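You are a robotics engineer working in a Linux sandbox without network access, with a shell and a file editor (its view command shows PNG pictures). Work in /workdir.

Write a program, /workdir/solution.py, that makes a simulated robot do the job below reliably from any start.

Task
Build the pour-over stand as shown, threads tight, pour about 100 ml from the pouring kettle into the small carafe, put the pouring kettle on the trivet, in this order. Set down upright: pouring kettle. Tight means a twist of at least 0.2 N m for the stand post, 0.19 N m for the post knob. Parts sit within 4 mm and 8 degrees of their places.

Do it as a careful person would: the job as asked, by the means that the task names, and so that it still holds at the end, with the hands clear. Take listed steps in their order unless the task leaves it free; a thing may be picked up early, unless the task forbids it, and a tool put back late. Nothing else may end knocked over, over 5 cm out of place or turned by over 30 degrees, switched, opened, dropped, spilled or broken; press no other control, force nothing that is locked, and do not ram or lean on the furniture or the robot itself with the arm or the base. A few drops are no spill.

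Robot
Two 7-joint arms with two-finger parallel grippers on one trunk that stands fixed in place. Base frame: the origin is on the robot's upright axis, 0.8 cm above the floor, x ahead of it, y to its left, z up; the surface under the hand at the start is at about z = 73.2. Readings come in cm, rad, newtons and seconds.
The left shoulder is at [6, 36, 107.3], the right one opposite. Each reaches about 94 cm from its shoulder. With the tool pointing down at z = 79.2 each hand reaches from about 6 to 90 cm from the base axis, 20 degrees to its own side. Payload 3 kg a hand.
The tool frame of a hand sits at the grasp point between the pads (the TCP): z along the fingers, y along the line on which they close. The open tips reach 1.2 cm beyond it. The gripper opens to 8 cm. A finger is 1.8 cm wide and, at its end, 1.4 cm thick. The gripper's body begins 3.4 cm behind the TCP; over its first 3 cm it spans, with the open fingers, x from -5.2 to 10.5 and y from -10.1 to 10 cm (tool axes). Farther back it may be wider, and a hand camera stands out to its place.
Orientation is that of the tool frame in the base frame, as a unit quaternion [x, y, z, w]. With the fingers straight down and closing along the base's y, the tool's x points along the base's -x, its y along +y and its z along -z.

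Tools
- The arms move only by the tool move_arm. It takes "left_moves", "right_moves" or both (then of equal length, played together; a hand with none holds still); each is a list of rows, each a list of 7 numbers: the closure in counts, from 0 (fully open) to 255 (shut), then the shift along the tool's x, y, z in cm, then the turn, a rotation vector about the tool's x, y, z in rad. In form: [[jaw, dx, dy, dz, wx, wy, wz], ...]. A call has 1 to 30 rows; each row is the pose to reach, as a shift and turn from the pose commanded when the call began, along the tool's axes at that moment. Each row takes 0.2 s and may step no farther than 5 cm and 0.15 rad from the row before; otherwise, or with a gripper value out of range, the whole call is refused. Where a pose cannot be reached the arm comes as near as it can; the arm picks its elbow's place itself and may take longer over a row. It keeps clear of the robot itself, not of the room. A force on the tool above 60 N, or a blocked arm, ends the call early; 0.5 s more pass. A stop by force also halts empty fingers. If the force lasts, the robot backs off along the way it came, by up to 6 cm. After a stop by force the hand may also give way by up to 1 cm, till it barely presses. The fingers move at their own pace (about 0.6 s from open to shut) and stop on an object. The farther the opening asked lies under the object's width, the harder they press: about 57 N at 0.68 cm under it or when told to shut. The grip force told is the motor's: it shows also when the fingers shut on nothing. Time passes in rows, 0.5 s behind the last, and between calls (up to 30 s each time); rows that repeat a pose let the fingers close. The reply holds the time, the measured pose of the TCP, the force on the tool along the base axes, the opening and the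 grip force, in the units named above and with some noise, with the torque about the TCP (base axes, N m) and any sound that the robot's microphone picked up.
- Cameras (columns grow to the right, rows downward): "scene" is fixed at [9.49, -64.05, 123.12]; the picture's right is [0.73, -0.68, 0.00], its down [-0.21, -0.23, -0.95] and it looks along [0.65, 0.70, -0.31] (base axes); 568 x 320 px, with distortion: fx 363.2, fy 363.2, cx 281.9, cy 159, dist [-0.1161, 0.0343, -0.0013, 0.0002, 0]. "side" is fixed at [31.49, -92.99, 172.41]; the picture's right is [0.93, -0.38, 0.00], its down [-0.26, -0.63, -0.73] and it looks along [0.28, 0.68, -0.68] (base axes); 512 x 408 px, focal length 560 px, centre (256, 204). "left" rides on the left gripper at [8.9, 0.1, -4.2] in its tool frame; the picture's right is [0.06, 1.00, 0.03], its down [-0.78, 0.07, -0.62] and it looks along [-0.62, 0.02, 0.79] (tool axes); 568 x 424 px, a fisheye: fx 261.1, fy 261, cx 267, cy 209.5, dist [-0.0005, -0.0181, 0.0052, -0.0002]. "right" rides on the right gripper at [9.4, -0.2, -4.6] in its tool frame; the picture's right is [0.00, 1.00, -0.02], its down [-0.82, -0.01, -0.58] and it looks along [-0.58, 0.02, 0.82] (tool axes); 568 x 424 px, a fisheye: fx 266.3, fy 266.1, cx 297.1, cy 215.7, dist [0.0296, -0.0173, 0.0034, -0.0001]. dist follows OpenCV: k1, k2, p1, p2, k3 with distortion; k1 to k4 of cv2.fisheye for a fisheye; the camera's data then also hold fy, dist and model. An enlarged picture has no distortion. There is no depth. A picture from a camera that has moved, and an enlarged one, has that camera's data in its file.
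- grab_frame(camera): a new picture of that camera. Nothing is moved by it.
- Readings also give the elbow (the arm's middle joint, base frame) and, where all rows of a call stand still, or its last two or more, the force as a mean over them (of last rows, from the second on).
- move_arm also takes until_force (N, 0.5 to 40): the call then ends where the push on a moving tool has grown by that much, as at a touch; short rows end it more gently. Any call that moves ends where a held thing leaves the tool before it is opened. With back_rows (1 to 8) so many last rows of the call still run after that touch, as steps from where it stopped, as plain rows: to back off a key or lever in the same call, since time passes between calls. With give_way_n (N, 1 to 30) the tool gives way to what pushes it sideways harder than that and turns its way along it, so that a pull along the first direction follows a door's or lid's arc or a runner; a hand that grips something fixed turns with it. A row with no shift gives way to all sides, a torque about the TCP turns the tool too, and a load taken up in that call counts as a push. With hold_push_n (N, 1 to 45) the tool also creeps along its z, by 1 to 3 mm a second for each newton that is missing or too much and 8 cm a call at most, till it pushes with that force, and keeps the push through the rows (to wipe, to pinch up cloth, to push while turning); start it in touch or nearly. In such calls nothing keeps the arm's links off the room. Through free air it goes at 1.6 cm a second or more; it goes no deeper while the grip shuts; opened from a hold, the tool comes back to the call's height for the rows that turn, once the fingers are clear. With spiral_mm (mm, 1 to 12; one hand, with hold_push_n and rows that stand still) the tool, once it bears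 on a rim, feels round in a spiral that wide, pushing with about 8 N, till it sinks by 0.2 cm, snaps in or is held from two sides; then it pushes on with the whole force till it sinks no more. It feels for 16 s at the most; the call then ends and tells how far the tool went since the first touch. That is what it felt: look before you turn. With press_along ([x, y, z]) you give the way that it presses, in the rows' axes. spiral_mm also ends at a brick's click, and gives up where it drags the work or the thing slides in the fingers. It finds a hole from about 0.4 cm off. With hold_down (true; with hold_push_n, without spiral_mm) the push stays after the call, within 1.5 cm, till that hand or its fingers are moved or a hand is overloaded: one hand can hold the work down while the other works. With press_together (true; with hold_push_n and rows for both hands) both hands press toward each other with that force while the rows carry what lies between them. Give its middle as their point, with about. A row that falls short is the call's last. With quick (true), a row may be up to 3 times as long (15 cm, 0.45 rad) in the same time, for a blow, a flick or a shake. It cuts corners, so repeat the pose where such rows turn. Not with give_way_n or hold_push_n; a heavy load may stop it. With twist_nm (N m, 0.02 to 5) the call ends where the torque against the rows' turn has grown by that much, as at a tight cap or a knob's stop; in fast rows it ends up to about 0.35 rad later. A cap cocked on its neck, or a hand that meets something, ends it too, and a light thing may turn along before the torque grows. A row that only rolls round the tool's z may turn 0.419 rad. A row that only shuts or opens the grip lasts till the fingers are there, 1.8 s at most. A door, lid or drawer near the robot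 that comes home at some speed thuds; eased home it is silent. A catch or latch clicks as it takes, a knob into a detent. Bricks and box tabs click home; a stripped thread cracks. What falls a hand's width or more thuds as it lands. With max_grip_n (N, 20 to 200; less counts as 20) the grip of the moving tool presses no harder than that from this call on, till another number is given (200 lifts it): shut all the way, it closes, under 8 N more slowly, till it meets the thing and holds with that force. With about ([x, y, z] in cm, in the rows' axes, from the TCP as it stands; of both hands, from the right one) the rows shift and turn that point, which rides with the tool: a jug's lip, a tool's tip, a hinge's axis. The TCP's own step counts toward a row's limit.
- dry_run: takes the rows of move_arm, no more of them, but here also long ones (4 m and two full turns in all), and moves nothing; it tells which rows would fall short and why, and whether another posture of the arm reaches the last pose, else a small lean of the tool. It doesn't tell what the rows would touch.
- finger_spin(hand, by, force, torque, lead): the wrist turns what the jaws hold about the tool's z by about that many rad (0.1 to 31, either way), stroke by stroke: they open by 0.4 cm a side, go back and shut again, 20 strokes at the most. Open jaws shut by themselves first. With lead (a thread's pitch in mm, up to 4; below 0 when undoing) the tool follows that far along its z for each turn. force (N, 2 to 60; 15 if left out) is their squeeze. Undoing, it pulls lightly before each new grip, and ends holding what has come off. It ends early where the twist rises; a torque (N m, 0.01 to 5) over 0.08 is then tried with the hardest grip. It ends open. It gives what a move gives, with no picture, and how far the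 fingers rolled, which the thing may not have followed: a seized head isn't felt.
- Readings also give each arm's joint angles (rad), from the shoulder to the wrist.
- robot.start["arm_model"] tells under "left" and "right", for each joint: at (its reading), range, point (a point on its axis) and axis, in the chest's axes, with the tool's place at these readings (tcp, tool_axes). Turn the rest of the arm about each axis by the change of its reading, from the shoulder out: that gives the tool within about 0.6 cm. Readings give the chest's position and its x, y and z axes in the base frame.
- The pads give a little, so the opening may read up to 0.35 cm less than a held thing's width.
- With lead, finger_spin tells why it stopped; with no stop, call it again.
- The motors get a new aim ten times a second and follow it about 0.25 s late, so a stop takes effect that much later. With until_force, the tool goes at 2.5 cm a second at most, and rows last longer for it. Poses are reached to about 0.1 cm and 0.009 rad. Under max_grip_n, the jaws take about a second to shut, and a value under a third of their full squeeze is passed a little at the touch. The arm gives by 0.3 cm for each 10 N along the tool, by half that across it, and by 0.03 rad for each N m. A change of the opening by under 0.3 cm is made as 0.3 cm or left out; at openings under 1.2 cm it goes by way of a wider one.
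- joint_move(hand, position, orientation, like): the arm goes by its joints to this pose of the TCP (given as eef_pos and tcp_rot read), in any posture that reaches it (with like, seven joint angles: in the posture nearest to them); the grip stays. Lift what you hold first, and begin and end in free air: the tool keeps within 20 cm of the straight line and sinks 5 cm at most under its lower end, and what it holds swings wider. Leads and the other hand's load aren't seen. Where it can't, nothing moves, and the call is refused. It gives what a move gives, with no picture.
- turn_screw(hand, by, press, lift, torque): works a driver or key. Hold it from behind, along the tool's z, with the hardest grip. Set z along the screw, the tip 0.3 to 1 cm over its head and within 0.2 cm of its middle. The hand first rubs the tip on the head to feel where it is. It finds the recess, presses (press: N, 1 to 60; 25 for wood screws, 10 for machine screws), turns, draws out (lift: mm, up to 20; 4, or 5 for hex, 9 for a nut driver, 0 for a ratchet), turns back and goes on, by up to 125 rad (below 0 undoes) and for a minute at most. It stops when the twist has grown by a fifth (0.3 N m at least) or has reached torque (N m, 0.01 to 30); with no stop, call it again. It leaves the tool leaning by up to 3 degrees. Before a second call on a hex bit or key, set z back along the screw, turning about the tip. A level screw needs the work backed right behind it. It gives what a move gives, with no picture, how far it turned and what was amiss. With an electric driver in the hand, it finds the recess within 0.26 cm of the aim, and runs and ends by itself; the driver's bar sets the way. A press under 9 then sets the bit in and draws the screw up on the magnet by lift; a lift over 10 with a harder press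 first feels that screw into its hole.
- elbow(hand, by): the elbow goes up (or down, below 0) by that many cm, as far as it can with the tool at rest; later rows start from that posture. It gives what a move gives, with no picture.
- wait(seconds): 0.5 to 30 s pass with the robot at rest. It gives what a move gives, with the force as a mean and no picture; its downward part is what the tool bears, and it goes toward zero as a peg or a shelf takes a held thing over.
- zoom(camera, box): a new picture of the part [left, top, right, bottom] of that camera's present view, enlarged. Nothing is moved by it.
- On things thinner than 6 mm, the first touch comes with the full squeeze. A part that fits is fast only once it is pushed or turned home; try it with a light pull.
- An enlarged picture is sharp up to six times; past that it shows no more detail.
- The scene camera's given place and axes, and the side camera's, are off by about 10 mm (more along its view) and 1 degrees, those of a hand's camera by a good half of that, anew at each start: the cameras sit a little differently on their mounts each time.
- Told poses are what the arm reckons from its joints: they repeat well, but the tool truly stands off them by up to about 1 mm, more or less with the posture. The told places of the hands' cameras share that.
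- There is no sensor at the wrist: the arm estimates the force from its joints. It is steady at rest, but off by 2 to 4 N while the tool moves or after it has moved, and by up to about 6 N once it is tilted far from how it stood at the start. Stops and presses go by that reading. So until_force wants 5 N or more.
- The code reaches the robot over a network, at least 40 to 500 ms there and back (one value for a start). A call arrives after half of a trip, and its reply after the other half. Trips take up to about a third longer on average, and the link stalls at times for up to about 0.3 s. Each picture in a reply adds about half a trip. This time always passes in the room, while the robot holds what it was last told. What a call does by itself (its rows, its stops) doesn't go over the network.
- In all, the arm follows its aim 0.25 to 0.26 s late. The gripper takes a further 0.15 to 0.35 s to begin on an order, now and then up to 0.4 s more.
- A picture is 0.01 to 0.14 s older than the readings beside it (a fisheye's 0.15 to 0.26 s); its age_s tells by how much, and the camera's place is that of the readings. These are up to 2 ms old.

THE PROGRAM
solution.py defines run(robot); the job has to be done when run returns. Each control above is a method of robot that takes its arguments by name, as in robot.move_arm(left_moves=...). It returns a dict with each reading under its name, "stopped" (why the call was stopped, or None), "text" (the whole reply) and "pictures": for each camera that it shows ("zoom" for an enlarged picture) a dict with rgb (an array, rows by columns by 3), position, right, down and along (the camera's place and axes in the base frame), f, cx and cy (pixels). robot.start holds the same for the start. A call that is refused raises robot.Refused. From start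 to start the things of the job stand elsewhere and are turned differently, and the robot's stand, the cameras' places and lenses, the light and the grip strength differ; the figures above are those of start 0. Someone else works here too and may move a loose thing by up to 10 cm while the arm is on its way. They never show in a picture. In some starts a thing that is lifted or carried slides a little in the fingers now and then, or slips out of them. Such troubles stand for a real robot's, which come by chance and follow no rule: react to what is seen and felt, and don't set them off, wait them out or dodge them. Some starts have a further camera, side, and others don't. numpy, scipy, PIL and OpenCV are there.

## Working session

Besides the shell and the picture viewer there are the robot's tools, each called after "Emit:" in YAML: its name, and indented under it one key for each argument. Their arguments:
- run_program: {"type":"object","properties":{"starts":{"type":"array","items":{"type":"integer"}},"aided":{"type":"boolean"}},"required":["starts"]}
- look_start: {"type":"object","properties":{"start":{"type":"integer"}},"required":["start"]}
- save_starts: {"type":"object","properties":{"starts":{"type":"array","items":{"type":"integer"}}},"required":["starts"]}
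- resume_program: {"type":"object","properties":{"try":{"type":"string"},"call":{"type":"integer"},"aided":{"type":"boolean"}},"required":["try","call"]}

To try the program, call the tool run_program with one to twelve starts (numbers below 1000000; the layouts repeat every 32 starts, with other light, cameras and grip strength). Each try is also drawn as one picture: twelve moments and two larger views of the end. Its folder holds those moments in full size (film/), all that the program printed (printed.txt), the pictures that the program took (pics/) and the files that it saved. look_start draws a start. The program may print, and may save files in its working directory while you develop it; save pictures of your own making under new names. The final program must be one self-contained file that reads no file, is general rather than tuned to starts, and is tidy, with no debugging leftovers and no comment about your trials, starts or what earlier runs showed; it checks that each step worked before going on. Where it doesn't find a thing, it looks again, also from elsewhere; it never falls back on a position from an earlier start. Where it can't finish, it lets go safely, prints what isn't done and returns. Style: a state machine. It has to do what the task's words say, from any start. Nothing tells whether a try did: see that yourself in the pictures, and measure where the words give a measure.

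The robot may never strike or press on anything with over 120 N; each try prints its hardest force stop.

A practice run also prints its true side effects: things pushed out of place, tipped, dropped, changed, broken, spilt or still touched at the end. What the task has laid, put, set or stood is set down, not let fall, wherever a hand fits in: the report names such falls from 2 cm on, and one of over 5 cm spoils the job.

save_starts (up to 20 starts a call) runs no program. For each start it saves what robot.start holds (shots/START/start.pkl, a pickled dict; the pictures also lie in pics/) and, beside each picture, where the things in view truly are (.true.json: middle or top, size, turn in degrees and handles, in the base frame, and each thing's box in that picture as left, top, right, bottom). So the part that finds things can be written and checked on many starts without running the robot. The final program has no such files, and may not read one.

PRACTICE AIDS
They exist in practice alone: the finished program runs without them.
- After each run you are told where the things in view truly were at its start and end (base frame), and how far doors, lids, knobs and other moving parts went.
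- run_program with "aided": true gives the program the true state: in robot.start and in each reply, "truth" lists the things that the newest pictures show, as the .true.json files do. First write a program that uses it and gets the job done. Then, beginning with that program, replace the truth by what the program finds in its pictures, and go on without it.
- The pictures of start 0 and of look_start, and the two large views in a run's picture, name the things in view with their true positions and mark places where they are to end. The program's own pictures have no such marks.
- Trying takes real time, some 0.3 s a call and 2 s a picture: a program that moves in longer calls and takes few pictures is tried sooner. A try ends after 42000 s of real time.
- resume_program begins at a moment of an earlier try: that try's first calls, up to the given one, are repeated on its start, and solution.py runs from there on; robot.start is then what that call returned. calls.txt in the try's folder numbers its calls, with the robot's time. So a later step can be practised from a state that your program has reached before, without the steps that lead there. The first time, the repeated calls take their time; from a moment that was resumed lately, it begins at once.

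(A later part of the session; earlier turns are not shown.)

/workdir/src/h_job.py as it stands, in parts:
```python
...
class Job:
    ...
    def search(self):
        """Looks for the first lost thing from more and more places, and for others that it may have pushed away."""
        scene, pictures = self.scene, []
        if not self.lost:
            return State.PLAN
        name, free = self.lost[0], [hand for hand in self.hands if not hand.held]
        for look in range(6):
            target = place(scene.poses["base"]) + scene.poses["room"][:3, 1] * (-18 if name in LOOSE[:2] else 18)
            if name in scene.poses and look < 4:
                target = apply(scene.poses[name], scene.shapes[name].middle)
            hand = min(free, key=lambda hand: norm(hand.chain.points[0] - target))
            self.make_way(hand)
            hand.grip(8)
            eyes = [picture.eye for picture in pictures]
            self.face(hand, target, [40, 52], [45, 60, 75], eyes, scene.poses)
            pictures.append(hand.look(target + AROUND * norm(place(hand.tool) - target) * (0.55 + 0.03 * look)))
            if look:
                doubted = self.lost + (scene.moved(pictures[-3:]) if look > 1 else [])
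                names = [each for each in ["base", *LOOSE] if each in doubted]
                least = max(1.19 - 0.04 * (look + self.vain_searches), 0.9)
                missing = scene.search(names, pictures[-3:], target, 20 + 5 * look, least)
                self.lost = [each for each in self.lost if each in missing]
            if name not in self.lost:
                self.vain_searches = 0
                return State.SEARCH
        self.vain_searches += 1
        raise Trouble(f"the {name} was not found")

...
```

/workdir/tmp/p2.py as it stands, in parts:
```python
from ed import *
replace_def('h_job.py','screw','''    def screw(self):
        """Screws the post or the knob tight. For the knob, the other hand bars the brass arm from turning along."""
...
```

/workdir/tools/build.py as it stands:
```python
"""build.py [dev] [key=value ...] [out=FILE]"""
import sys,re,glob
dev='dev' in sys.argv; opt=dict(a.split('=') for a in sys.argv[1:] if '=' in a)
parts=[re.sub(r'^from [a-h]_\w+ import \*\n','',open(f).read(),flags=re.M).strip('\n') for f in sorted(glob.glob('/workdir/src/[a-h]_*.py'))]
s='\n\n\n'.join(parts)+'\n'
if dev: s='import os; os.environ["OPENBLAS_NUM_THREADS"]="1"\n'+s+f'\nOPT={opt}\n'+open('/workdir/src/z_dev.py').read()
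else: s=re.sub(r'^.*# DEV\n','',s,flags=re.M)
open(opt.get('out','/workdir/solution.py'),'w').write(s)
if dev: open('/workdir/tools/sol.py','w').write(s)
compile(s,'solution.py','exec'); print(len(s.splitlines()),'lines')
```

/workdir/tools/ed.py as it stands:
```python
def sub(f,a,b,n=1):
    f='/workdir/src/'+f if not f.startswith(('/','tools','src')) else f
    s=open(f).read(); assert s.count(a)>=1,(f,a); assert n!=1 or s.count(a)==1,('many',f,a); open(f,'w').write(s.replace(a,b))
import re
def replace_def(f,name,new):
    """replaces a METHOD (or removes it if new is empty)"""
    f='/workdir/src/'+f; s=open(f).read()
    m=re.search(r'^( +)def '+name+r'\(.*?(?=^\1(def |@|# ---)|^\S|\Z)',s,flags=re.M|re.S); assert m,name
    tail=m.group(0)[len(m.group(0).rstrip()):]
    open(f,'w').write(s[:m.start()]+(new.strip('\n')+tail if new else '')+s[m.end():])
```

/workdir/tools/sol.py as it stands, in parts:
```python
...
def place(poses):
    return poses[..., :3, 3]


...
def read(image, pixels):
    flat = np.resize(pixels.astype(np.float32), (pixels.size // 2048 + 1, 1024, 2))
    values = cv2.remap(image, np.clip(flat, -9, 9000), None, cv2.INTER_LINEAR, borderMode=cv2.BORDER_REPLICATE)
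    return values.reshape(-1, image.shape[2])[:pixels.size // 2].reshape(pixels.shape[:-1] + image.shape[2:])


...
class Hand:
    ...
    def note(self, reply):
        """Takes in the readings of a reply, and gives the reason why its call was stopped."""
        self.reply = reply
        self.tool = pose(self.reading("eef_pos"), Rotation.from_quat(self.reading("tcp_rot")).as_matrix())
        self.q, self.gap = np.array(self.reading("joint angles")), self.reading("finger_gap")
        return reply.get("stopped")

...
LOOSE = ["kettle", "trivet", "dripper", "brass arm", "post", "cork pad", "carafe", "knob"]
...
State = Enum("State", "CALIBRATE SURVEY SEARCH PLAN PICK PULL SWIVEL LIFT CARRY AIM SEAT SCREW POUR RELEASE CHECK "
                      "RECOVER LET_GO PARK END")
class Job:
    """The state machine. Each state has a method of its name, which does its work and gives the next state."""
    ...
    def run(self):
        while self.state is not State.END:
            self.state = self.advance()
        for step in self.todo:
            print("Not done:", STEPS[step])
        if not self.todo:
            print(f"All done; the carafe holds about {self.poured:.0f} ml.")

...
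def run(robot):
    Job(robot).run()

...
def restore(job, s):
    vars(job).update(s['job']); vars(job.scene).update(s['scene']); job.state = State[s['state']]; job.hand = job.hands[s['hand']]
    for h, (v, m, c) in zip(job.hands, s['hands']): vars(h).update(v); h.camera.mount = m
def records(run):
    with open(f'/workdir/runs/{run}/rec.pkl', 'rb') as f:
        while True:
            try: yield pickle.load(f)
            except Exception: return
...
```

```bash
cd /workdir && cut -c1-170 runs/084_start1004/log.txt; cat src/g_planner.py
```

```text
RECOVER ['cork pad'] left  call 63 t 117.0 cpu 1 cost 0.0
SEARCH ['cork pad'] left  call 65 t 120.9 cpu 1 cost 0.0
    search p1 cork pad merit=[1.39 1.39 1.39]
SEARCH ['cork pad'] left  call 76 t 134.5 cpu 4 cost 0.8
PLAN ['cork pad'] left  call 76 t 134.5 cpu 4 cost 0.8
PICK ['cork pad'] right  call 76 t 134.5 cpu 7 cost 2.8
    around p3 cork pad like=0.94
    measure p4 cork pad by=[-0.09 -0.    0.  ] like=1.21 err=[-0.06 -0.08 -0.2 ]
    measure p5 cork pad by=[ 0.06  0.02 -0.  ] like=1.18 err=[-0.   -0.06 -0.2 ]
LIFT ['cork pad'] right  call 86 t 151.2 cpu 7 cost 2.8
    hold p6 cork pad by=[-0.03  0.   -0.12] rot=[-0.05  0.18 -0.  ] like=1.26 err=[-0.01  0.01 -0.1 ]
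CARRY ['cork pad'] right  call 88 t 153.6 cpu 7 cost 2.8
AIM ['cork pad'] right  call 90 t 156.0 cpu 8 cost 0.8
    hold p7 cork pad by=[-0.02  0.   -0.01] rot=[-0.04  0.3   0.  ] like=1.24 err=[-0.02 -0.07 -0.02]
    measure p10 base by=[-0.06  0.08  0.  ] like=1.35 err=[-0.03  0.05 -0.2 ]
    hold p11 cork pad by=[-0.01 -0.   -0.01] rot=[-0.04  0.08  0.  ] like=1.26 err=[ 0.02 -0.03 -0.06]
    aim p11 miss=[ 0.   -0.02]
SEAT ['cork pad'] right  call 96 t 159.1 cpu 8 cost 0.8
    hold p12 cork pad by=[-0.    0.   -0.03] rot=[-0.03 -0.14  0.  ] like=1.22 err=[ 0.04 -0.01 -0.06]
    seat p12 high=0.24
    ! move_arm  stopped in row 3 (right hand): it sank and bears again, or is held from two sides; the commanded pose is now the measured one {}
    spiral p12 high=0.08 found=stopped in row 3 (right hand): it sank and bears again, or is held from two sides; the commanded pose is now the measured one
RELEASE ['cork pad'] right  call 99 t 169.7 cpu 9 cost 0.8
CHECK ['cork pad'] right  call 101 t 173.9 cpu 9 cost 0.8
    measure p13 base by=[-0. -0.  0.] like=1.46 err=[-0.03  0.04 -0.2 ]
    check p13 cork pad off=[ 0.05 -0.06  0.  ] rot=[-0.01  0.01 -0.  ] like=1.37 err=[ 0.06 -0.07 -0.2 ]
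PLAN ['carafe'] right  call 104 t 176.6 cpu 9 cost 0.8
PICK ['carafe'] right  call 104 t 176.6 cpu 12 cost 1.6
    measure p16 carafe by=[-0.07 -0.1   0.  ] like=1.78 err=[ 0.01 -0.07 -0.16]
    measure p17 carafe by=[-0.    0.02  0.  ] like=1.74 err=[ 0.   -0.04 -0.16]
LIFT ['carafe'] right  call 114 t 192.1 cpu 12 cost 1.6
    hold p18 carafe by=[ 0.    0.   -0.11] rot=[ 0.   -0.38  0.02] like=1.83 err=[ 0.   -0.03 -0.06]
CARRY ['carafe'] right  call 116 t 194.5 cpu 13 cost 1.6
AIM ['carafe'] right  call 119 t 199.9 cpu 13 cost 0.8
    hold p19 carafe by=[ 0.02 -0.   -0.04] rot=[0.04 0.15 0.  ] like=1.81 err=[-0.04 -0.03  0.  ]
    measure p22 base by=[ 0.06 -0.02  0.  ] like=1.49 err=[ 0.03  0.03 -0.2 ]
    hold p23 carafe by=[ 0.02 -0.   -0.01] rot=[ 0.03 -0.1  -0.01] like=1.85 err=[-0.03  0.    0.02]
    aim p23 miss=[0.   0.02]
SEAT ['carafe'] right  call 125 t 203.4 cpu 14 cost 0.8
    hold p24 carafe by=[ 0.01 -0.   -0.01] rot=[-0.01 -0.4  -0.01] like=1.89 err=[ 0.02 -0.03  0.01]
    seat p24 high=0.27
    spiral p24 high=0.23
RELEASE ['carafe'] right  call 128 t 225.4 cpu 14 cost 0.8
CHECK ['carafe'] right  call 130 t 230.2 cpu 14 cost 0.8
    measure p25 base by=[-0.01 -0.05  0.  ] like=1.48 err=[ 0.02 -0.03 -0.2 ]
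    check p25 carafe off=[-0.02  0.09  0.13] rot=[-0.44  0.    0.  ] like=1.78 err=[-0.02 -0.08 -0.14]
All done; the carafe holds about 0 ml.
poured 0 cpu 14
from f_scene import *


# ---------------------------------------------------------------- planning

BACK_OFF, LIFT, CARRY_HEIGHT, MOST_TILT = 7.0, 4.0, 24.5, np.radians(44)
HARD, FARTHEST_STUD, ASTRIDE = 5.0, 77.8, 8.0
SPOUT_TIP = np.array([SPOUT[-1][0], 0, SPOUT[-1][1]])


def strain(clearance, slack):
    """The cost of working with this much room (cm) and joint slack (rad); infinite where there is too little."""
    clearance, slack = np.minimum(clearance, 3) - 0.15, np.minimum(slack, 0.6) - 0.03
    return np.where((clearance > 0) & (slack > 0), 1 / (abs(clearance) + 0.1) + 0.25 / (abs(slack) + 0.02), np.inf)


def rise_over(name):
    """How high above its seat a thing is brought before it is set in."""
    return PARTS[name].thread + PARTS[name].entry + 3.2


class Errand(NamedTuple):
    """Which hand takes which thing and how; stops are the poses in which it may be put down, if not at its seat."""
    cost: float
    name: str
    hand: Hand
    grasp: np.ndarray
    width: float
    posture: np.ndarray
    stops: np.ndarray


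class Planner:
    """Chooses grasps, postures, viewpoints and ways that keep clear of everything."""

    def __init__(self, scene, hands, coming=()):
        self.scene, self.hands, self.coming = scene, hands, coming
        self.shunned, self.chance = [], np.random.default_rng(0)

    def within(self, scene):
        return Planner(scene, self.hands)

    def hand_room(self, tools, gap, but=()):
        """The hand's clearance at these poses; the finger tips may come close to the table."""
        balls = hand_balls(gap)
        middles = apply(tools, balls[:, :3])
        height = self.scene.headroom(middles) - balls[:, 3]
        height[:, :-len(PALM)] += 1.5 * (height[:, :-len(PALM)] > 0.2)
        room = height.min(1)
        above = np.flatnonzero(room > 0)
        for some in np.split(above, range(200, len(above), 200)):
            room[some] = np.minimum(room[some], self.scene.clearance(middles[some], balls[:, 3], but))
        return room

    def load_room(self, name, poses, but=()):
        hull = self.scene.shapes[name].hull
        points = apply(poses, hull[thin_out(hull, 1.6)])
        return np.minimum(points[..., 2].min(1) - self.scene.table, self.scene.clearance(points, 0.3, [name, *but]))

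    def other_room(self, hand, middles, radii):
        """For each set of balls, the distance from the other arm and what it holds, now and in its coming postures."""
        other = hand.other
        postures = np.array([other.q, *self.coming])
        theirs, sizes = other.chain.bulk(postures)
        if other.held:
            hull = self.scene.shapes[other.held].hull
            load = apply(other.chain.forward(postures)[0] @ other.hold, hull[thin_out(hull, 6)])
            theirs, sizes = np.concatenate([theirs, load], 1), np.r_[sizes, np.ones(load.shape[1])]
        return np.min([(norm(middles[:, :, None] - balls) - radii[:, None] - sizes).min((1, 2)) for balls in theirs], 0)

    def arm_room(self, hand, q, alone=False):
        """The arm's clearance from the room, from the robot's body and, unless it is alone, from the other arm."""
        middles, radii = hand.chain.bulk(q)
        arm, size = middles[:, :len(FOREARM) + 3], radii[:len(FOREARM) + 3] + 0.5
        room = np.min([self.scene.clearance(arm, size), (self.scene.headroom(arm) - size).min(1),
                       (box_distance(middles[:, 2:], [-20, -44, 0], [15, 44, 118]) - radii[2:]).min(1)], 0)
        return room if alone else np.minimum(room, self.other_room(hand, middles, radii) / 2)

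    def reach(self, hand, tools, gap, but=(), rise=0.0, back=0.0, alone=True, leeway=0.0):
        """Costs and postures (tools, tries) of being at these poses, with a way up and a way back from each.
        The leeway is how much of the margin round the arm and hand may be used up."""
        legs = [shift(z=up * share) @ tools @ shift(z=-out * share)
                for up, out in ((rise, 0), (0, back)) if up or out for share in (0.4, 1)]
        room = np.full(len(tools), np.inf)
        for leg in [tools, *legs]:
            room[room > 0.15] = np.minimum(room[room > 0.15], self.hand_room(leg[room > 0.15], gap, but) + leeway)
        near = (room > 0.15) & (norm(apply(tools, [0, 0, -21]) - hand.chain.points[0]) < 82)
        near &= apply(tools, place(hand.camera.mount))[:, 2] > self.scene.table + 1.5
        cost, postures = np.full((len(tools), 6), np.inf), np.zeros((len(tools), 6, 7))
        if near.any():
            postures[near], slack = hand.chain.solve(tools[near])
            i, k = np.nonzero(slack > 0.03)
            i, slack = np.flatnonzero(near)[i], slack[i, k]
            if len(i):
                q = postures[i, k]
                arm_room = self.arm_room(hand, q, alone)
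                for leg in legs[1::2]:
                    then, its_slack = hand.chain.track(q, leg[i], 5)
                    slack = np.minimum(slack, its_slack)
                    arm_room = np.minimum(arm_room, self.arm_room(hand, then, alone))
                twist = 0.15 * abs(q[:, [2, 4]]).sum(1) + 0.03 * norm(q - hand.q)
                cost[i, k] = strain(np.minimum(room[i], arm_room + leeway), slack) + twist
        return cost, postures

    def dislike(self, name):
        """What each grasp of a thing costs against the best one; infinite where the open hand would touch the thing."""
        part = PARTS[name]
        balls = np.array([hand_balls(opening) for opening in part.openings])
        room = (self.scene.shapes[name].distance(apply(part.grasps, balls[..., :3])) - balls[..., 3]).min(1)
        cost = 1.2 * norm(part.grasps[:, :3, 2] - part.grasps[0, :3, 2]) * (name != "kettle")
        if not part.round:  # held by one end, a thing sags between pads that close across its length
            cost += (9 + 12 * len(self.shunned)) * part.grasps[:, 1, 1] ** 2 * part.for_seat
        return np.where(room > -0.2, cost, np.inf)

    def handle(self, hand, name, poses, grasps, placing, leeway=0.0):
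        """Costs and postures (grasps, poses, tries) of taking a thing up from these poses, or of placing it there."""
        part = PARTS[name]
        tools = (poses @ grasps[:, None]).reshape(-1, 4, 4)
        but, rise = ([name, part.parent], rise_over(name)) if placing else ([name], LIFT)
        cost, postures = self.reach(hand, tools, part.openings.max(), but, rise, BACK_OFF, leeway=leeway)
        return cost.reshape(len(grasps), len(poses), 6), postures.reshape(len(grasps), len(poses), 6, 7)

    def pouring(self, yaws, tilt):
        """The kettle's poses at this tilt, with the spout 1 cm off the dripper's rim and its tip near the middle."""
        tilted = shift(-0.7) @ turn(y=tilt) @ pose(-SPOUT_TIP)
        points = apply(tilted, self.scene.shapes["kettle"].surface[::5])
        outside = np.maximum(norm(points[:, :2]) - self.scene.shapes["dripper"].high[0], 0)
        height = np.max(np.sqrt(1 - outside[outside < 1] ** 2) - points[outside < 1, 2], initial=2.0)
        return pose(place(self.scene.seat("dripper")) + UP * (DRIPPER_TOP + height)) @ turn(z=yaws) @ tilted

    def level_ways(self, hand, postures, starts, grasps, goals, pour, extra=0.0):
        """The best way to carry the kettle upright from one of the starts to one of the goals, and to pour or let go.
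        Gives its cost, the numbers of its start and goal, and the tool's poses up to a place over the goal."""
        s, g, long_way = (v.ravel() for v in np.mgrid[:len(starts), :len(goals), :2])
        swing = wrap(yaw_of(goals[g]) - yaw_of(starts[s]))
        swing -= 2 * np.pi * np.sign(swing) * long_way
        s, g, swing = s[abs(swing) < 4.5], g[abs(swing) < 4.5], swing[abs(swing) < 4.5]
        first = shift(z=np.maximum(self.scene.table + LIFT - starts[s, 2, 3], 0)) @ starts[s] @ grasps[s]
        last = shift(z=0.0 if pour else LIFT) @ goals[g] @ grasps[s]
        high = [shift(z=self.scene.table + CARRY_HEIGHT - (end @ inverse(grasps[s]))[:, 2, 3]) @ end
                for end in (first, last)]
        high = [pose(unit((hand.chain.points[0] - place(top)) * [1, 1, 0]) * abs(top - end)[:, 2, 3:] * 0.25) @ top
                for top, end in zip(high, (first, last))]
        unturned = pose(place(high[1])) @ turn(z=-swing) @ pose(rotation=high[1][:, :3, :3])
        way = [blend(first, high[0], share) for share in np.linspace(0, 1, 5)]
        for share in np.linspace(0, 1, 13)[1:]:
            between = blend(high[0], unturned, share)
            way.append(pose(place(between)) @ turn(z=swing * share) @ pose(rotation=between[:, :3, :3]))
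        way += [blend(high[1], last, share) for share in np.linspace(0, 1, 5)[1:]]
        if pour:
            tail = [self.pouring(yaw_of(goals[g]), tilt) @ grasps[s] for tilt in np.linspace(0, MOST_TILT, 6)[1:]]
        else:
            tail = [goals[g] @ grasps[s] @ shift(z=-BACK_OFF * share) for share in (0, 0.5, 1)]
        tools = np.stack(way + tail, 1)
        q, slack = np.tile(postures[s, None], (1, tools.shape[1], 1)), np.ones(len(s))
        for k in range(tools.shape[1]):
            live = slack > 0.03
            if live.any():
                q[live, k], now = hand.chain.track(q[live, k - 1], tools[live, k], 3)
                slack[live] = np.minimum(slack[live], now)
        effort = 0.08 * norm(np.diff(q, axis=1)).sum(1) + np.broadcast_to(extra, (len(starts), len(goals)))[s, g]
        hope, best = strain(3, slack) + effort, (np.inf, 0, 0, None)
        for i in np.argsort(hope)[:250]:
            if hope[i] + 0.3 < best[0]:
                loads = tools[i] @ inverse(grasps[s[i]])
                room = min(self.hand_room(tools[i], PARTS["kettle"].openings.max(), ["kettle"]).min(),
                           self.load_room("kettle", loads[:len(way) - 4 * pour]).min(),
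                           self.arm_room(hand, q[i], True).min(),
                           self.load_room("kettle", loads, ["dripper"]).min() if pour else 3)
                if (cost := strain(room, slack[i]) + effort[i]) < best[0]:
                    best = cost, s[i], g[i], tools[i, :len(way)]
        return best

    def goals(self, name, pour):
        """The poses in which a thing may be brought to its place."""
        if pour:
            return self.pouring(np.arange(24) * np.pi / 12, 0.0)
        return shift(z=PARTS[name].thread) @ self.scene.seat(name) @ all_round(1 if name == "brass arm" else 24)

    def taking(self, name):
        """Costs and postures (hands, grasps, turns, tries) of taking a thing up from where it is."""
        poses = self.scene.poses[name] @ all_round(24 if PARTS[name].round else 1)
        tries = [self.handle(hand, name, poses, PARTS[name].grasps, False) for hand in self.hands]
        cost, postures = map(np.array, zip(*tries))
        for hand, posture in self.shunned:
            cost[self.hands.index(hand)] += 3.0 * (norm(postures[self.hands.index(hand)] - posture) < 0.6)
        caught = self.load_room(name, shift(z=[2.5, 4, 5.5, 7]) @ poses[0], self.scene.built).min() < 0.3
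        return cost + self.dislike(name)[:, None, None] + HARD * caught, postures

    def setting(self, name, places, final):
        """The costs (hands, grasps, places) of setting a thing down, in the best of each place's turns."""
        usable = PARTS[name].for_seat | (not final)
        cost = np.full((2, len(usable), len(places)), np.inf)
        for its_cost, hand in zip(cost, self.hands):
            tries = self.handle(hand, name, places.reshape(-1, 4, 4), PARTS[name].grasps[usable], final)[0]
            its_cost[usable] = tries.reshape(usable.sum(), *places.shape[:2], 6).min((2, 3))
        return cost

    def transfers(self, name, taking, places, extra, final, pour=False):
        """For each hand, the cheapest errand that brings a thing to one of the places, which have these extra costs."""
        part, at, errands = PARTS[name], self.scene.poses[name], []
        setting = [None] * 2 if name == "kettle" else self.setting(name, places, final)
        for hand, cost, postures, then in zip(self.hands, *taking, setting):
            cost = np.where((part.for_seat | (not final))[:, None, None], cost, np.inf)
            if not np.isfinite(cost).any() or not len(places):
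                continue
            if name == "kettle":
                g, t, k = np.unravel_index(np.argsort(cost, None), cost.shape)
                unlike = np.sort(np.unique(np.c_[g, np.round(postures[g, t, k] / 2)], axis=0, return_index=True)[1])
                g, t, k = (v[unlike][np.isfinite(cost[g, t, k][unlike])][:20] for v in (g, t, k))
                total, i, goal, _ = self.level_ways(hand, postures[g, t, k], np.tile(at, (len(g), 1, 1)),
                                                    part.grasps[g], places[:, 0], pour, cost[g, t, k, None] + extra)
                g, t, k = g[i], t[i], k[i]
            else:
                totals = cost[..., None] + (then + extra)[:, None, None]
                total, (g, t, k, goal) = totals.min(), np.unravel_index(totals.argmin(), totals.shape)
            grasp, stops = all_round(cost.shape[1])[t] @ part.grasps[g], None if final else places[goal]
            errands.append(Errand(total, name, hand, grasp, part.widths[g], postures[g, t, k], stops))
        return errands

    def errands(self, name, pour=False, aside=False, away_from=None):
        """Ways to bring a thing to its seat, or to a place on the table from where that will be easier."""
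        later, taking = self.within(self.scene.foreseen(name)), self.taking(name)
        if not np.isfinite(taking[0]).any():
            return self.swivels() if name == "post" and abs(self.scene.poses[name][2, 2]) < 0.5 else []
        goals = later.goals(name, pour)[:, None]
        errands = [] if aside else self.transfers(name, taking, goals, 0.0, True, pour)
        if all(errand.cost > 8 for errand in errands) and not later.scene.is_seated(name):
            places = self.scene.free_places(name)
            there, finish = later.setting(name, places, False), later.setting(name, goals[::3], True).min(2)
            for _ in range(2):
                onward = (there + (self.dislike(name) + finish)[..., None]).min((0, 1)) + 3
                finish = np.minimum(finish, (there + onward).min(2, initial=np.inf))
            from_edge = (inverse(self.scene.poses["room"]) @ places[:, 0])[:, 0, 3]
            onward += 2 * ramp(abs(from_edge - 17), 4, 13)
            if away_from:
                onward += self.hindrance(name, places[:, 0], away_from)
            errands += self.transfers(name, taking, places, onward, False)
        return [errand for errand in errands if np.isfinite(errand.cost)]

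    def swivels(self):
        """Ways to swing the lying post round on the table, by closing the fingers on it askew."""
        scene, at, errands = self.scene, self.scene.poses["post"], []
        for height, swing in product((5, 6.5, 8, 10, 11.5), (-0.95, -0.8, -0.6, 0.6, 0.8, 0.95)):
            pivots = frame(apply(at, height * UP), UP, at[:3, 2]) @ turn(z=swing * np.linspace(0, 1, 6))
            poses = pivots[1:] @ inverse(pivots[0]) @ at
            middle = apply(inverse(scene.poses["room"]) @ poses[-1], [4.5 * UP, 10.5 * UP])
            if np.all(middle[:, :2] * [1, -1] > 0.3) and self.load_room("post", shift(z=1) @ poses).min() > -0.2:
                tools = pivots[-1] @ pinches(0 * UP, range(-50, 51, 10), 0.5)
                for hand in self.hands:
                    cost, postures = self.reach(hand, tools, ASTRIDE, back=BACK_OFF, leeway=0.2)
                    errands += [Errand(cost[g, k], "post", hand, inverse(at) @ tools[g], ASTRIDE, postures[g, k],
                                       poses[-1:]) for g, k in np.argwhere(np.isfinite(cost))]
        return errands

    def pulls(self, loose):
        """If the stand's top would be out of reach: ways to draw the bare base nearer, or to make room for that."""
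        scene, stud = self.scene, self.scene.seat("post")
        hand = min(self.hands, key=lambda hand: norm(hand.chain.points[0] - place(stud)))
        way, askew = (hand.chain.points[0] - place(stud)) * [1, 1, 0], np.linspace(-0.6, 0.6, 7)
        if norm(way) < FARTHEST_STUD or len(scene.built) > 1:
            return []
        lengths = np.minimum((norm(way) - FARTHEST_STUD + 1) / np.cos(askew), 4.4)
        steps = apply(turn(z=askew), unit(way)) * lengths[:, None]
        goals = frame(place(stud) + steps, UP, 11 * stud[:3, 0] - steps) @ inverse(PARTS["post"].seat)
        hulls = apply(goals, scene.shapes["base"].hull)
        room = sum(np.minimum(scene.clearance(hulls, 0, ["base", *but]), 1) for but in ((), loose))
        best = np.argmax(room - 0.2 * abs(askew))
        for other in loose:
            if scene.shapes[other].distance(apply(inverse(scene.poses[other]), hulls[best])).min() < 0.4:
                if asides := self.errands(other, False, True, "base"):
                    return asides
        cost, postures = self.reach(hand, scene.poses["base"] @ STUD.grasps, STUD.openings[0], ["base"], back=BACK_OFF)
        return [Errand(cost[g, k], "base", hand, STUD.grasps[g], STUD.widths[g], postures[g, k], goals[[best]])
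                for g, k in np.argwhere(np.isfinite(cost))]

    def hardship(self, name, scene):
        return self.within(scene).taking(name)[0].min()

    def hindrance(self, name, places, wanted):
        """The cost of setting a thing aside in each of these poses, for the one that is wanted."""
        scene = self.scene.without()
        hull = apply(scene.poses[wanted], scene.shapes[wanted].hull)
        cost = 20 * ramp(norm(place(places)[:, None] - hull).min(1), 18, 8) ** 2
        cost[norm(place(places) - place(scene.poses[name])) < 4] = np.inf
        if wanted in PARTS and name in ("carafe", "dripper"):
            for i, at in enumerate(places):
                scene.poses[name] = at
                cost[i] += min(self.hardship(wanted, scene), 25)
        return cost

    def next_errand(self, name, pour):
        """What to do next for this thing. What is in the way, or would be shut in by the stand, goes aside first."""
        scene = self.scene
        loose = [other for other in PARTS if other not in scene.built and other != "kettle"]

        def shut_in(other):
            bare = scene.without(*(each for each in loose if each != other))
            then = self.hardship(other, bare.foreseen(other))
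            return then > HARD and self.hardship(other, bare) < then - 2

        if pulls := self.pulls(loose):
            return min(pulls, key=lambda errand: errand.cost)
        for wanted in [other for other in [*loose, "kettle"] if other != name and shut_in(other)] + [name]:
            errands, hardship = self.errands(wanted, pour, wanted != name), self.hardship(wanted, scene)
            if (hardship > HARD or not errands) and not scene.is_seated(wanted):
                others = [other for other in loose if other != wanted]
                for group in [*combinations(others, 1), *combinations(others, 2)]:
                    cleared = scene.without(*group)
                    if (self.hardship(wanted, cleared) < hardship - 2
                            or not errands and self.within(cleared).errands(wanted, pour, wanted != name)):
                        firsts = [first for first, second in zip(group, group[::-1])
                                  if first == second or self.hardship(second, scene.without(first)) < np.inf]
                        if asides := sum((self.errands(first, False, True, wanted) for first in firsts), []):
                            errands = asides
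                            break
            if errands:
                self.last_cost = min(errand.cost for errand in errands)  # DEV
                return min(errands, key=lambda errand: errand.cost)
        raise Trouble(f"no way was found to take the {name}", name)

    def viewpoints(self, hand, target, distances, slopes, earlier=(), subject=()):
        """Costs and postures in which the camera sees the target, best freely and away from the earlier eyes."""
        far, slope, bearing, roll = (v.ravel() for v in np.meshgrid(
            distances, np.radians(slopes), np.arange(18) * np.pi / 9, np.arange(4) * np.pi / 2))
        gaze = slanting(bearing, slope)
        eyes = target - gaze * far[:, None]
        tools = frame(eyes, gaze, UP) @ turn(z=roll) @ turn(y=0.4) @ pose(-place(hand.camera.mount))
        cost, postures = self.reach(hand, tools, 8, alone=False)
        lines = target + (eyes - target)[:, None] * np.linspace(0.15, 0.8, 14)[:, None]
        sight = np.minimum(self.scene.clearance(lines, 0, subject), self.other_room(hand, lines, np.zeros(1)) + 2)
        cost += 3 * ramp(sight, 4.5, 1)[:, None]
        for eye in earlier:
            cost += 2 * ramp(norm(unit(eye - target) + gaze), 0.6, 0)[:, None]
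        return cost, postures

    def level_views(self, hand, yaw):
        """Costs and postures in which a hand watches the carafe while the other one pours."""
        pourer = hand.other
        coming = [pourer.q]
        for tilt in np.linspace(0, MOST_TILT + 0.1, 4)[1:]:
            coming.append(pourer.chain.track(coming[-1][None], self.pouring([yaw], tilt) @ inverse(pourer.hold))[0][0])
        middle = place(self.scene.poses["carafe"]) + 4 * UP
        planner = Planner(self.scene, self.hands, coming[2:])
        return planner.viewpoints(hand, middle, [27, 36], [17, 25], (), self.scene.built[:3])

    def backstops(self, hand):
        """Costs and postures in which shut fingers bar the ring from turning, clear of the other hand as it spins."""
        angles = np.meshgrid([52, 60, 68, *range(75, 136, 15)], [3, 15, 27], [-15, 15, *range(-90, 91, 30)])
        bearing, slope, roll = np.radians(angles).reshape(3, -1)
        tools, ahead = frame(0 * UP, slanting(bearing, slope), -UP) @ turn(z=roll), heading(bearing)
        corners = apply(tools, [(x, y, 1.2) for x in (-0.7, 0.7) for y in (-1.3, 1.3)])
        tools = self.scene.seat("brass arm") @ pose(
            [SPAN, 0, 0.3] - ahead * (3.4 + np.sum(corners * ahead[:, None], -1).max(1))[:, None]
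            - UP * corners[..., 2].mean(1)[:, None] * 0.5) @ tools
        balls = np.r_[PALM, HAND_BULK[:3]]
        middles = apply(inverse(hand.other.tool) @ tools, balls[:, :3])
        swept = np.min([np.maximum(norm(middles[..., :2]) - radius, middles[..., 2] - depth) - balls[:, 3]
                        for radius, depth in ((11.2, -2.2), (4.8, 1.7))], (0, 2))
        cost, postures = self.reach(hand, tools, 0, ["brass arm"], back=BACK_OFF, alone=False)
        return cost + (strain(swept + 1, 1) + abs(bearing - 1.77) + 0.5 * abs(roll))[:, None], postures

    def ranked(self, hand, cost, postures):
        """A few unlike ones of the postures, the best first. It counts against one if the straight way is barred."""
        postures, cost, chosen = postures[np.isfinite(cost)], cost[np.isfinite(cost)], []
        if len(cost):
            room = [self.arm_room(hand, hand.q + (postures - hand.q) * share) for share in (0.3, 0.5, 0.7, 0.85)]
            cost += 2 * ramp(np.min(room, 0), 4, -2)
            self.last_cost = cost.min()  # DEV
        for posture in postures[np.argsort(cost)]:
            if len(chosen) < 6 and all(norm(posture - other) > 1 for other in chosen):
                chosen.append(posture)
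        return chosen

    def route(self, hand, goal):
        """Postures that lead to the goal posture through free air by straight moves of the joints, or None."""
        chain, ends = hand.chain, np.array([hand.q, goal])
        tools = chain.forward(ends)[0]
        inward, back = unit(([25, 0, 0] + 0.5 * chain.points[0] - place(tools)) * [1, 1, 0]), -tools[:, :3, 2]
        nodes = [ends, [(turned, -0.3, 0, 1.8, 0, 1.5, ends[:, 6].mean()) for turned in (-0.5, 0, 0.5)]]
        for offset in (UP + 0.1 * inward, UP + inward, 0.3 * UP + inward, inward - 0.3 * UP, 0.5 * UP + back, back):
            q = ends
            for far in (6, 13, 20, 28):
                q, slack = chain.track(q, pose(unit(offset) * far) @ tools, 5)
                nodes.append(q[slack > 0.03])
        nodes.append(np.linspace(*ends, 60) + self.chance.normal(0, 0.4, (60, 7)))
        nodes = np.concatenate(nodes)

        def room(q):
            poses = chain.forward(q)[0]
            least = np.minimum(self.hand_room(poses, hand.gap), self.arm_room(hand, q))
            return np.minimum(least, self.load_room(hand.held, poses @ hand.hold)) if hand.held else least

        def risk(a, b):
            length = abs(a - b) @ [70, 70, 50, 55, 25, 25, 12] + 1e-6
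            q = a + (b - a) * np.linspace(0, 1, int(length / 3) + 3)[:, None]
            if room(q[2::4]).min() < -1:
                return np.inf
            free, low = room(q), ramp(chain.forward(q)[0][:, 2, 3] - self.scene.table, 16, 8)
            if free.min() < min(1.0, free[0] - 0.1, free[-1] - 0.1):
                return np.inf
            return length * np.mean(0.12 * np.maximum(3.5 - free, 0) ** 2 + 0.1 * low)

        nodes = nodes[(room(nodes) > 1.0) & (chain.slack(nodes) > 0.03) | (np.arange(len(nodes)) < 2)]
        spots = place(chain.forward(nodes)[0])
        cost, known = 1.2 + 2 * norm(nodes[:, None] - nodes) + 0.04 * norm(spots[:, None] - spots), set()
        while True:
            before = csgraph.dijkstra(cost, indices=0, return_predecessors=True)[1]
            if before[1] < 0:
                return None
            path = [1]
            while path[0]:
                path.insert(0, before[path[0]])
            unknown = [(a, b) for a, b in zip(path, path[1:]) if (a, b) not in known]
            if not unknown:
                return nodes[path]
            for a, b in unknown:
                cost[a, b] += risk(nodes[a], nodes[b])
                known.add((a, b))
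```

```bash
cd /workdir && ls runs/076_start324 runs/083_start324; cat runs/076_start324/printed.txt; sed -n 150,180p runs/076_start324/calls.txt | tr '\n' ';'; grep -n "^[A-Z]" runs/083_start324/log.txt | sed -n 18,40p | cut -c1-100; ls tmp/*.py
```

```text
runs/076_start324:
calls.txt
film
film.png
pics
printed.txt
solution.py

runs/083_start324:
calls.txt
film
film.png
log.txt
pics
printed.txt
rec.pkl
solution.py
Trouble in CARRY: the left hand did not arrive: stopped (left hand): the held thing left the tool; the commanded pose is now the measured one
Trouble in PLAN: no way was found to take the post
Trouble in AIM: the brass arm has turned in the fingers
Trouble in AIM: the brass arm has turned in the fingers
Trouble in PLAN: moving things about does not bring the post to its place
Trouble in PLAN: moving things about does not bring the post to its place
Trouble in PLAN: moving things about does not bring the post to its place
Trouble in PLAN: moving things about does not bring the post to its place
Not done: screw the post onto the base
Not done: put the brass arm on the post
Not done: screw the knob onto the post
Not done: set the dripper in the ring
Not done: pour 100 ml into the carafe
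Not done: put the kettle on the trivet
150 309.5 s move_arm;151 311.4 s move_arm;152 314.1 s move_arm;153 314.6 s zoom;154 317.9 s joint_move;155 320.6 s joint_move;156 322.3 s move_arm;157 323.8 s move_arm;158 325.9 s move_arm;159 328.6 s joint_move;160 329.8 s move_arm;161 330.1 s zoom;162 331.4 s move_arm;163 334.9 s joint_move;164 336.1 s move_arm;165 336.6 s zoom;166 342.6 s move_arm;167 344.3 s move_arm;168 346.1 s joint_move;169 347.2 s move_arm;170 347.6 s zoom;171 348.9 s move_arm;172 352.7 s joint_move;173 353.8 s move_arm;174 354.2 s zoom;175 366.4 s joint_move;176 368.2 s move_arm;177 369.7 s move_arm;178 372.6 s joint_move;179 375.4 s joint_move;180 377.2 s move_arm;48:PICK ['carafe'] left  call 86 t 167.5 cpu 37 cost 2.0
51:LIFT ['carafe'] left  call 99 t 192.9 cpu 38 cost 2.0
53:CARRY ['carafe'] left  call 101 t 195.6 cpu 38 cost 2.0
54:AIM ['carafe'] left  call 104 t 202.1 cpu 39 cost 0.8
61:SEAT ['carafe'] left  call 112 t 209.8 cpu 40 cost 0.8
63:RELEASE ['carafe'] left  call 113 t 214.7 cpu 40 cost 0.8
64:CHECK ['carafe'] left  call 115 t 219.7 cpu 40 cost 0.8
67:PLAN ['post'] left  call 116 t 219.7 cpu 40 cost 0.8
68:PICK ['post'] left via call 116 t 219.7 cpu 53 cost 10.5
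71:LIFT ['post'] left via call 126 t 249.2 cpu 54 cost 10.5
73:CARRY ['post'] left via call 128 t 252.0 cpu 54 cost 10.5
74:AIM ['post'] left via call 132 t 261.6 cpu 56 cost 2.1
78:SEAT ['post'] left via call 137 t 265.3 cpu 56 cost 2.1
80:RELEASE ['post'] left via call 139 t 275.5 cpu 56 cost 2.1
81:SEARCH ['post'] left via call 141 t 280.9 cpu 56 cost 2.1
82:PLAN ['post'] left via call 141 t 280.9 cpu 56 cost 2.1
83:PICK ['post'] left via call 141 t 280.9 cpu 66 cost 9.4
86:LIFT ['post'] left via call 152 t 313.5 cpu 68 cost 9.4
88:CARRY ['post'] left via call 154 t 316.2 cpu 68 cost 9.4
89:AIM ['post'] left via call 158 t 326.9 cpu 69 cost 1.8
93:SEAT ['post'] left via call 163 t 331.8 cpu 70 cost 1.8
95:RELEASE ['post'] left via call 164 t 337.9 cpu 70 cost 1.8
96:SEARCH ['post'] left via call 166 t 342.8 cpu 70 cost 1.8
tmp/dev.py
tmp/e1.py
tmp/e169.py
tmp/e2.py
tmp/e3.py
tmp/exp_c.py
tmp/exp_k.py
tmp/exp_s.py
tmp/final.py
tmp/final_068.py
tmp/final_076.py
tmp/p.py
tmp/p2.py
tmp/t.py
tmp/t1.py
tmp/t2.py
tmp/t3.py
tmp/t4.py
```

```bash
cd /workdir && cat > tmp/exp_w.py <<'E'
def exp(job):
    s = [r for r in records('083_start324') if r[0] == 'snap' and r[3] == 116][0]
    restore(job, s[2]); [h.note(job.robot.robot.start) for h in job.hands]
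    for h in job.hands: h.way_out = None
    job.lost, job.state = ['post'], State.SEARCH
    Job.run(job)
E
python tools/build.py dev bad=7 resume=083_start324 exp=exp_w.py until=brass-arm
```

```text
2314 lines
```

Emit:
resume_program:
  try: "076_start324"
  call: 174
  aided: true

```text
start 324: the program ran to its end; ended at 354 s after 0 calls; force stops 0; side effects: none; picture: runs/085_start324/film.png
truly, at the start (base frame, cm): cork pad middle [67.6, 12.4, 75.4], turned -108.0 degrees; small carafe middle [70.7, 28.1, 80.9], turned 95.0 degrees; brass arm middle [62.8, -1.1, 75.7], turned -106.0 degrees; cone dripper middle [84.6, 13.7, 78.3], turned -122.0 degrees; stand post middle [75.3, 14.8, 76.1], turned -38.0 degrees; post knob middle [82.7, 25.7, 75.7], turned -4.0 degrees; pouring kettle middle [72.4, -28.9, 79.8], turned -35.0 degrees; trivet top [62.1, -15.0, 75.4], turned -178.0 degrees; trivet middle [62.1, -15.0, 75.1], turned -88.0 degrees
truly, at the end (base frame, cm): cork pad middle [75.9, -5.0, 76.8], turned -140.0 degrees; small carafe middle [75.9, -4.8, 83.4], turned 19.0 degrees; brass arm middle [62.8, -1.1, 75.7], turned -106.0 degrees; cone dripper middle [56.8, -28.8, 78.3], turned -122.0 degrees; stand post middle [82.8, 24.2, 76.1], turned 73.0 degrees; post knob middle [83.0, 26.8, 75.7], turned 0.0 degrees; pouring kettle middle [72.4, -28.9, 79.8], turned -35.0 degrees; trivet top [62.1, -15.0, 75.4], turned -178.0 degrees; stand base middle [75.9, -1.8, 76.2], turned -92.0 degrees; pour-over stand leaflet middle [105.2, -3.2, 88.0], turned -82.0 degrees
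truly, parts that move: sample box inner wall turns from 90 (shut) to 0 (open) degrees: -0 at the start, -0 to -0 on the way, -0 at the end; sample box wall top turns from 90 (shut) to 0 (open) degrees: -0 at the start, -0 to -0 on the way, -0 at the end; sample box right front ear turns from 90 (shut) to 0 (open) degrees: -0 at the start, -0 to -0 on the way, -0 at the end; sample box left front ear turns from 90 (shut) to 0 (open) degrees: -0 at the start, -0 to -0 on the way, -0 at the end; sample box front wall turns from 90 (shut) to 0 (open) degrees: -0 at the start, -0 to -0 on the way, -0 at the end; sample box right side turns from 90 (shut) to 0 (open) degrees: -0 at the start, -0 to -0 on the way, -0 at the end
Traceback (most recent call last):
  File "solution.py", line 2312, in run
    try: job.run(); print('poured %.0f' % job.poured, 'cpu %.0f' % time.process_time())
         ~~~~~~~^^
  File "solution.py", line 2311, in <lambda>
    if 'exp' in OPT: exec(open('/workdir/tmp/' + OPT['exp']).read(), globals()); job.run = lambda: exp(job)
                                                                                                   ~~~^^^^^
  File "<string>", line 6, in exp
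  File "solution.py", line 1668, in run
    self.state = self.advance()
                 ~~~~~~~~~~~~^^
  File "solution.py", line 2300, in traced
    pickle.dump(('snap', D.t, snapshot(job), D.calls), D.rec)
    ~~~~~~~~~~~^^^^^^^^^^^^^^^^^^^^^^^^^^^^^^^^^^^^^^^^^^^^^^
AttributeError: Can't get local object 'run.<locals>.<lambda>'
```

```bash
cd /workdir && cat > tmp/exp_w.py <<'E'
def exp(job):
    del job.run
    s = [r for r in records('083_start324') if r[0] == 'snap' and r[3] == 116][0]
    restore(job, s[2]); [h.note(job.robot.robot.start) for h in job.hands]
    for h in job.hands: h.way_out = None
    print({k: place(v) for k, v in job.scene.poses.items()})
    job.lost, job.state = ['post', 'knob'], State.SEARCH
    job.run()
E
python tools/build.py dev bad=7 resume=083_start324 exp=exp_w.py until=brass-arm
```

```text
2314 lines
```

Emit:
resume_program:
  try: "076_start324"
  call: 174
  aided: true

```text
start 324: the program ran to its end; ended at 1023 s after 194 calls; force stops 0; side effects: none; picture: runs/086_start324/film.png
truly, at the start (base frame, cm): cork pad middle [67.6, 12.4, 75.4], turned -108.0 degrees; small carafe middle [70.7, 28.1, 80.9], turned 95.0 degrees; brass arm middle [62.8, -1.1, 75.7], turned -106.0 degrees; cone dripper middle [84.6, 13.7, 78.3], turned -122.0 degrees; stand post middle [75.3, 14.8, 76.1], turned -38.0 degrees; post knob middle [82.7, 25.7, 75.7], turned -4.0 degrees; pouring kettle middle [72.4, -28.9, 79.8], turned -35.0 degrees; trivet top [62.1, -15.0, 75.4], turned -178.0 degrees; trivet middle [62.1, -15.0, 75.1], turned -88.0 degrees
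truly, at the end (base frame, cm): cork pad middle [75.9, -5.0, 76.8], turned -140.0 degrees; small carafe middle [75.9, -4.8, 83.4], turned 19.0 degrees; brass arm middle [62.8, -1.1, 75.7], turned -106.0 degrees; cone dripper middle [56.8, -28.8, 78.3], turned -122.0 degrees; stand post middle [82.8, 24.2, 76.1], turned 73.0 degrees; post knob middle [83.0, 26.8, 75.7], turned 0.0 degrees; pouring kettle middle [72.4, -28.9, 79.8], turned -35.0 degrees; trivet top [62.1, -15.0, 75.4], turned -178.0 degrees
truly, parts that move: sample box inner wall turns from 90 (shut) to 0 (open) degrees: -0 at the start, -0 to -0 on the way, -0 at the end
{'base': array([75.95, -1.91, 74.68]), 'room': array([61.08, 35.13, 74.68]), 'leaflet': array([95.84, -4.68, 74.68]), 'kettle': array([ 72.87, -29.29,  74.68]), 'trivet': array([ 62.07, -15.01,  74.68]), 'dripper': array([84.69, 13.68, 74.68]), 'brass arm': array([64.35,  4.12, 74.68]), 'post': array([68.36, 20.29, 76.49]), 'knob': array([82.67, 25.58, 74.68]), 'cork pad': array([75.86, -5.16, 76.08]), 'carafe': array([75.86, -5.16, 77.08])}
Trouble in PICK: the dripper has been moved
Trouble in SEARCH: the dripper was not found
Trouble in SEARCH: the dripper was not found
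Trouble in SEARCH: the dripper was not found
Trouble in SEARCH: the dripper was not found
Trouble in SEARCH: the dripper was not found
Trouble in SEARCH: the dripper was not found
Trouble in SEARCH: the dripper was not found
Not done: screw the post onto the base
Not done: put the brass arm on the post
Not done: screw the knob onto the post
Not done: set the dripper in the ring
Not done: pour 100 ml into the carafe
Not done: put the kettle on the trivet
poured 0 cpu 378
```

```bash
cd /workdir && PYTHONPATH=tools python - <<'E'
from ed import sub
s=open('src/h_job.py').read()
if 'side = ' not in s:
    sub('h_job.py','''        for look in range(6):
            target = place(scene.poses["base"]) + scene.poses["room"][:3, 1] * (-18 if name in LOOSE[:2] else 18)
''','''        side = (-1) ** ((name in LOOSE[:2]) + self.vain_searches)
        for look in range(6):
            target = place(scene.poses["base"]) + scene.poses["room"][:3, 1] * 18 * side
''')
E
grep -n "side" src/h_job.py | head
cat > tmp/exp_w.py <<'E'
def exp(job):
    del job.run
    s = [r for r in records('083_start324') if r[0] == 'snap' and r[3] == 116][0]
    restore(job, s[2]); [h.note(job.robot.robot.start) for h in job.hands]
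    for h in job.hands: h.way_out = None
    job.scene.poses['dripper'][:2, 3] = 56.8, -28.8
    job.lost, job.state = ['post', 'knob'], State.SEARCH
    job.run()
E
python tools/build.py dev bad=5 resume=083_start324 exp=exp_w.py until=brass-arm
```

```text
79:            for opening, sides in ((2, [0]), (8, [-5.3, 5.3])):
82:                for y in sides:
93:        """Looks at both sides of the base from two places each, and finds every thing of the job."""
269:            if part.thread and norm(aside := self.off_goal() * [1, 1, 0]) > 0.5:
270:                hand.follow([pose(-aside) @ hand.tool], 0.035)
478:        raise Trouble(f"no free way was found for the {hand.side} arm")
489:        """Parks the other arm at its side, unless it holds something."""
536:        aside = (inverse(base) @ self.pose_of("dripper"))[1, 3]
537:        dev("ring", aside=aside)  # DEV
538:        if aside > 0.25:
2314 lines
```

```bash
cd /workdir && PYTHONPATH=tools python - <<'E'
from ed import sub
sub('h_job.py','''        for look in range(6):
            target = place(scene.poses["base"]) + scene.poses["room"][:3, 1] * (-18 if name in LOOSE[:2] else 18)
''','''        side = (-1) ** ((name in LOOSE[:2]) + self.vain_searches)
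        for look in range(6):
            target = place(scene.poses["base"]) + scene.poses["room"][:3, 1] * 18 * side
''')
E
grep -n "18 \* side" src/h_job.py; python tools/build.py dev bad=5 resume=083_start324 exp=exp_w.py until=brass-arm
```

```text
121:            target = place(scene.poses["base"]) + scene.poses["room"][:3, 1] * 18 * side
2315 lines
```

Emit:
resume_program:
  try: "076_start324"
  call: 174
  aided: true

```text
start 324: the program ran to its end; ended at 790 s after 224 calls; force stops 0; side effects: none; picture: runs/087_start324/film.png
truly, at the start (base frame, cm): cork pad middle [67.6, 12.4, 75.4], turned -108.0 degrees; small carafe middle [70.7, 28.1, 80.9], turned 95.0 degrees; brass arm middle [62.8, -1.1, 75.7], turned -106.0 degrees; cone dripper middle [84.6, 13.7, 78.3], turned -122.0 degrees; stand post middle [75.3, 14.8, 76.1], turned -38.0 degrees; post knob middle [82.7, 25.7, 75.7], turned -4.0 degrees; pouring kettle middle [72.4, -28.9, 79.8], turned -35.0 degrees; trivet top [62.1, -15.0, 75.4], turned -178.0 degrees; trivet middle [62.1, -15.0, 75.1], turned -88.0 degrees
truly, at the end (base frame, cm): cork pad middle [75.9, -5.0, 76.8], turned -140.0 degrees; small carafe middle [75.9, -4.8, 83.4], turned 19.0 degrees; brass arm middle [62.8, -1.1, 75.7], turned -106.0 degrees; cone dripper middle [56.8, -28.8, 78.3], turned -122.0 degrees; stand post middle [76.1, 4.3, 85.5], turned 21.0 degrees; post knob middle [83.1, 28.3, 75.7], turned 11.0 degrees; pouring kettle middle [72.4, -28.9, 79.8], turned -35.0 degrees; trivet top [62.1, -15.0, 75.4], turned -178.0 degrees; stand base middle [76.0, -1.7, 76.2], turned -92.0 degrees; trivet middle [62.1, -15.0, 75.1], turned -88.0 degrees; pour-over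 stand leaflet middle [105.2, -3.2, 88.0], turned -82.0 degrees
Trouble in AIM: the knob has been moved
All done; the carafe holds about 0 ml.
poured 0 cpu 37
```

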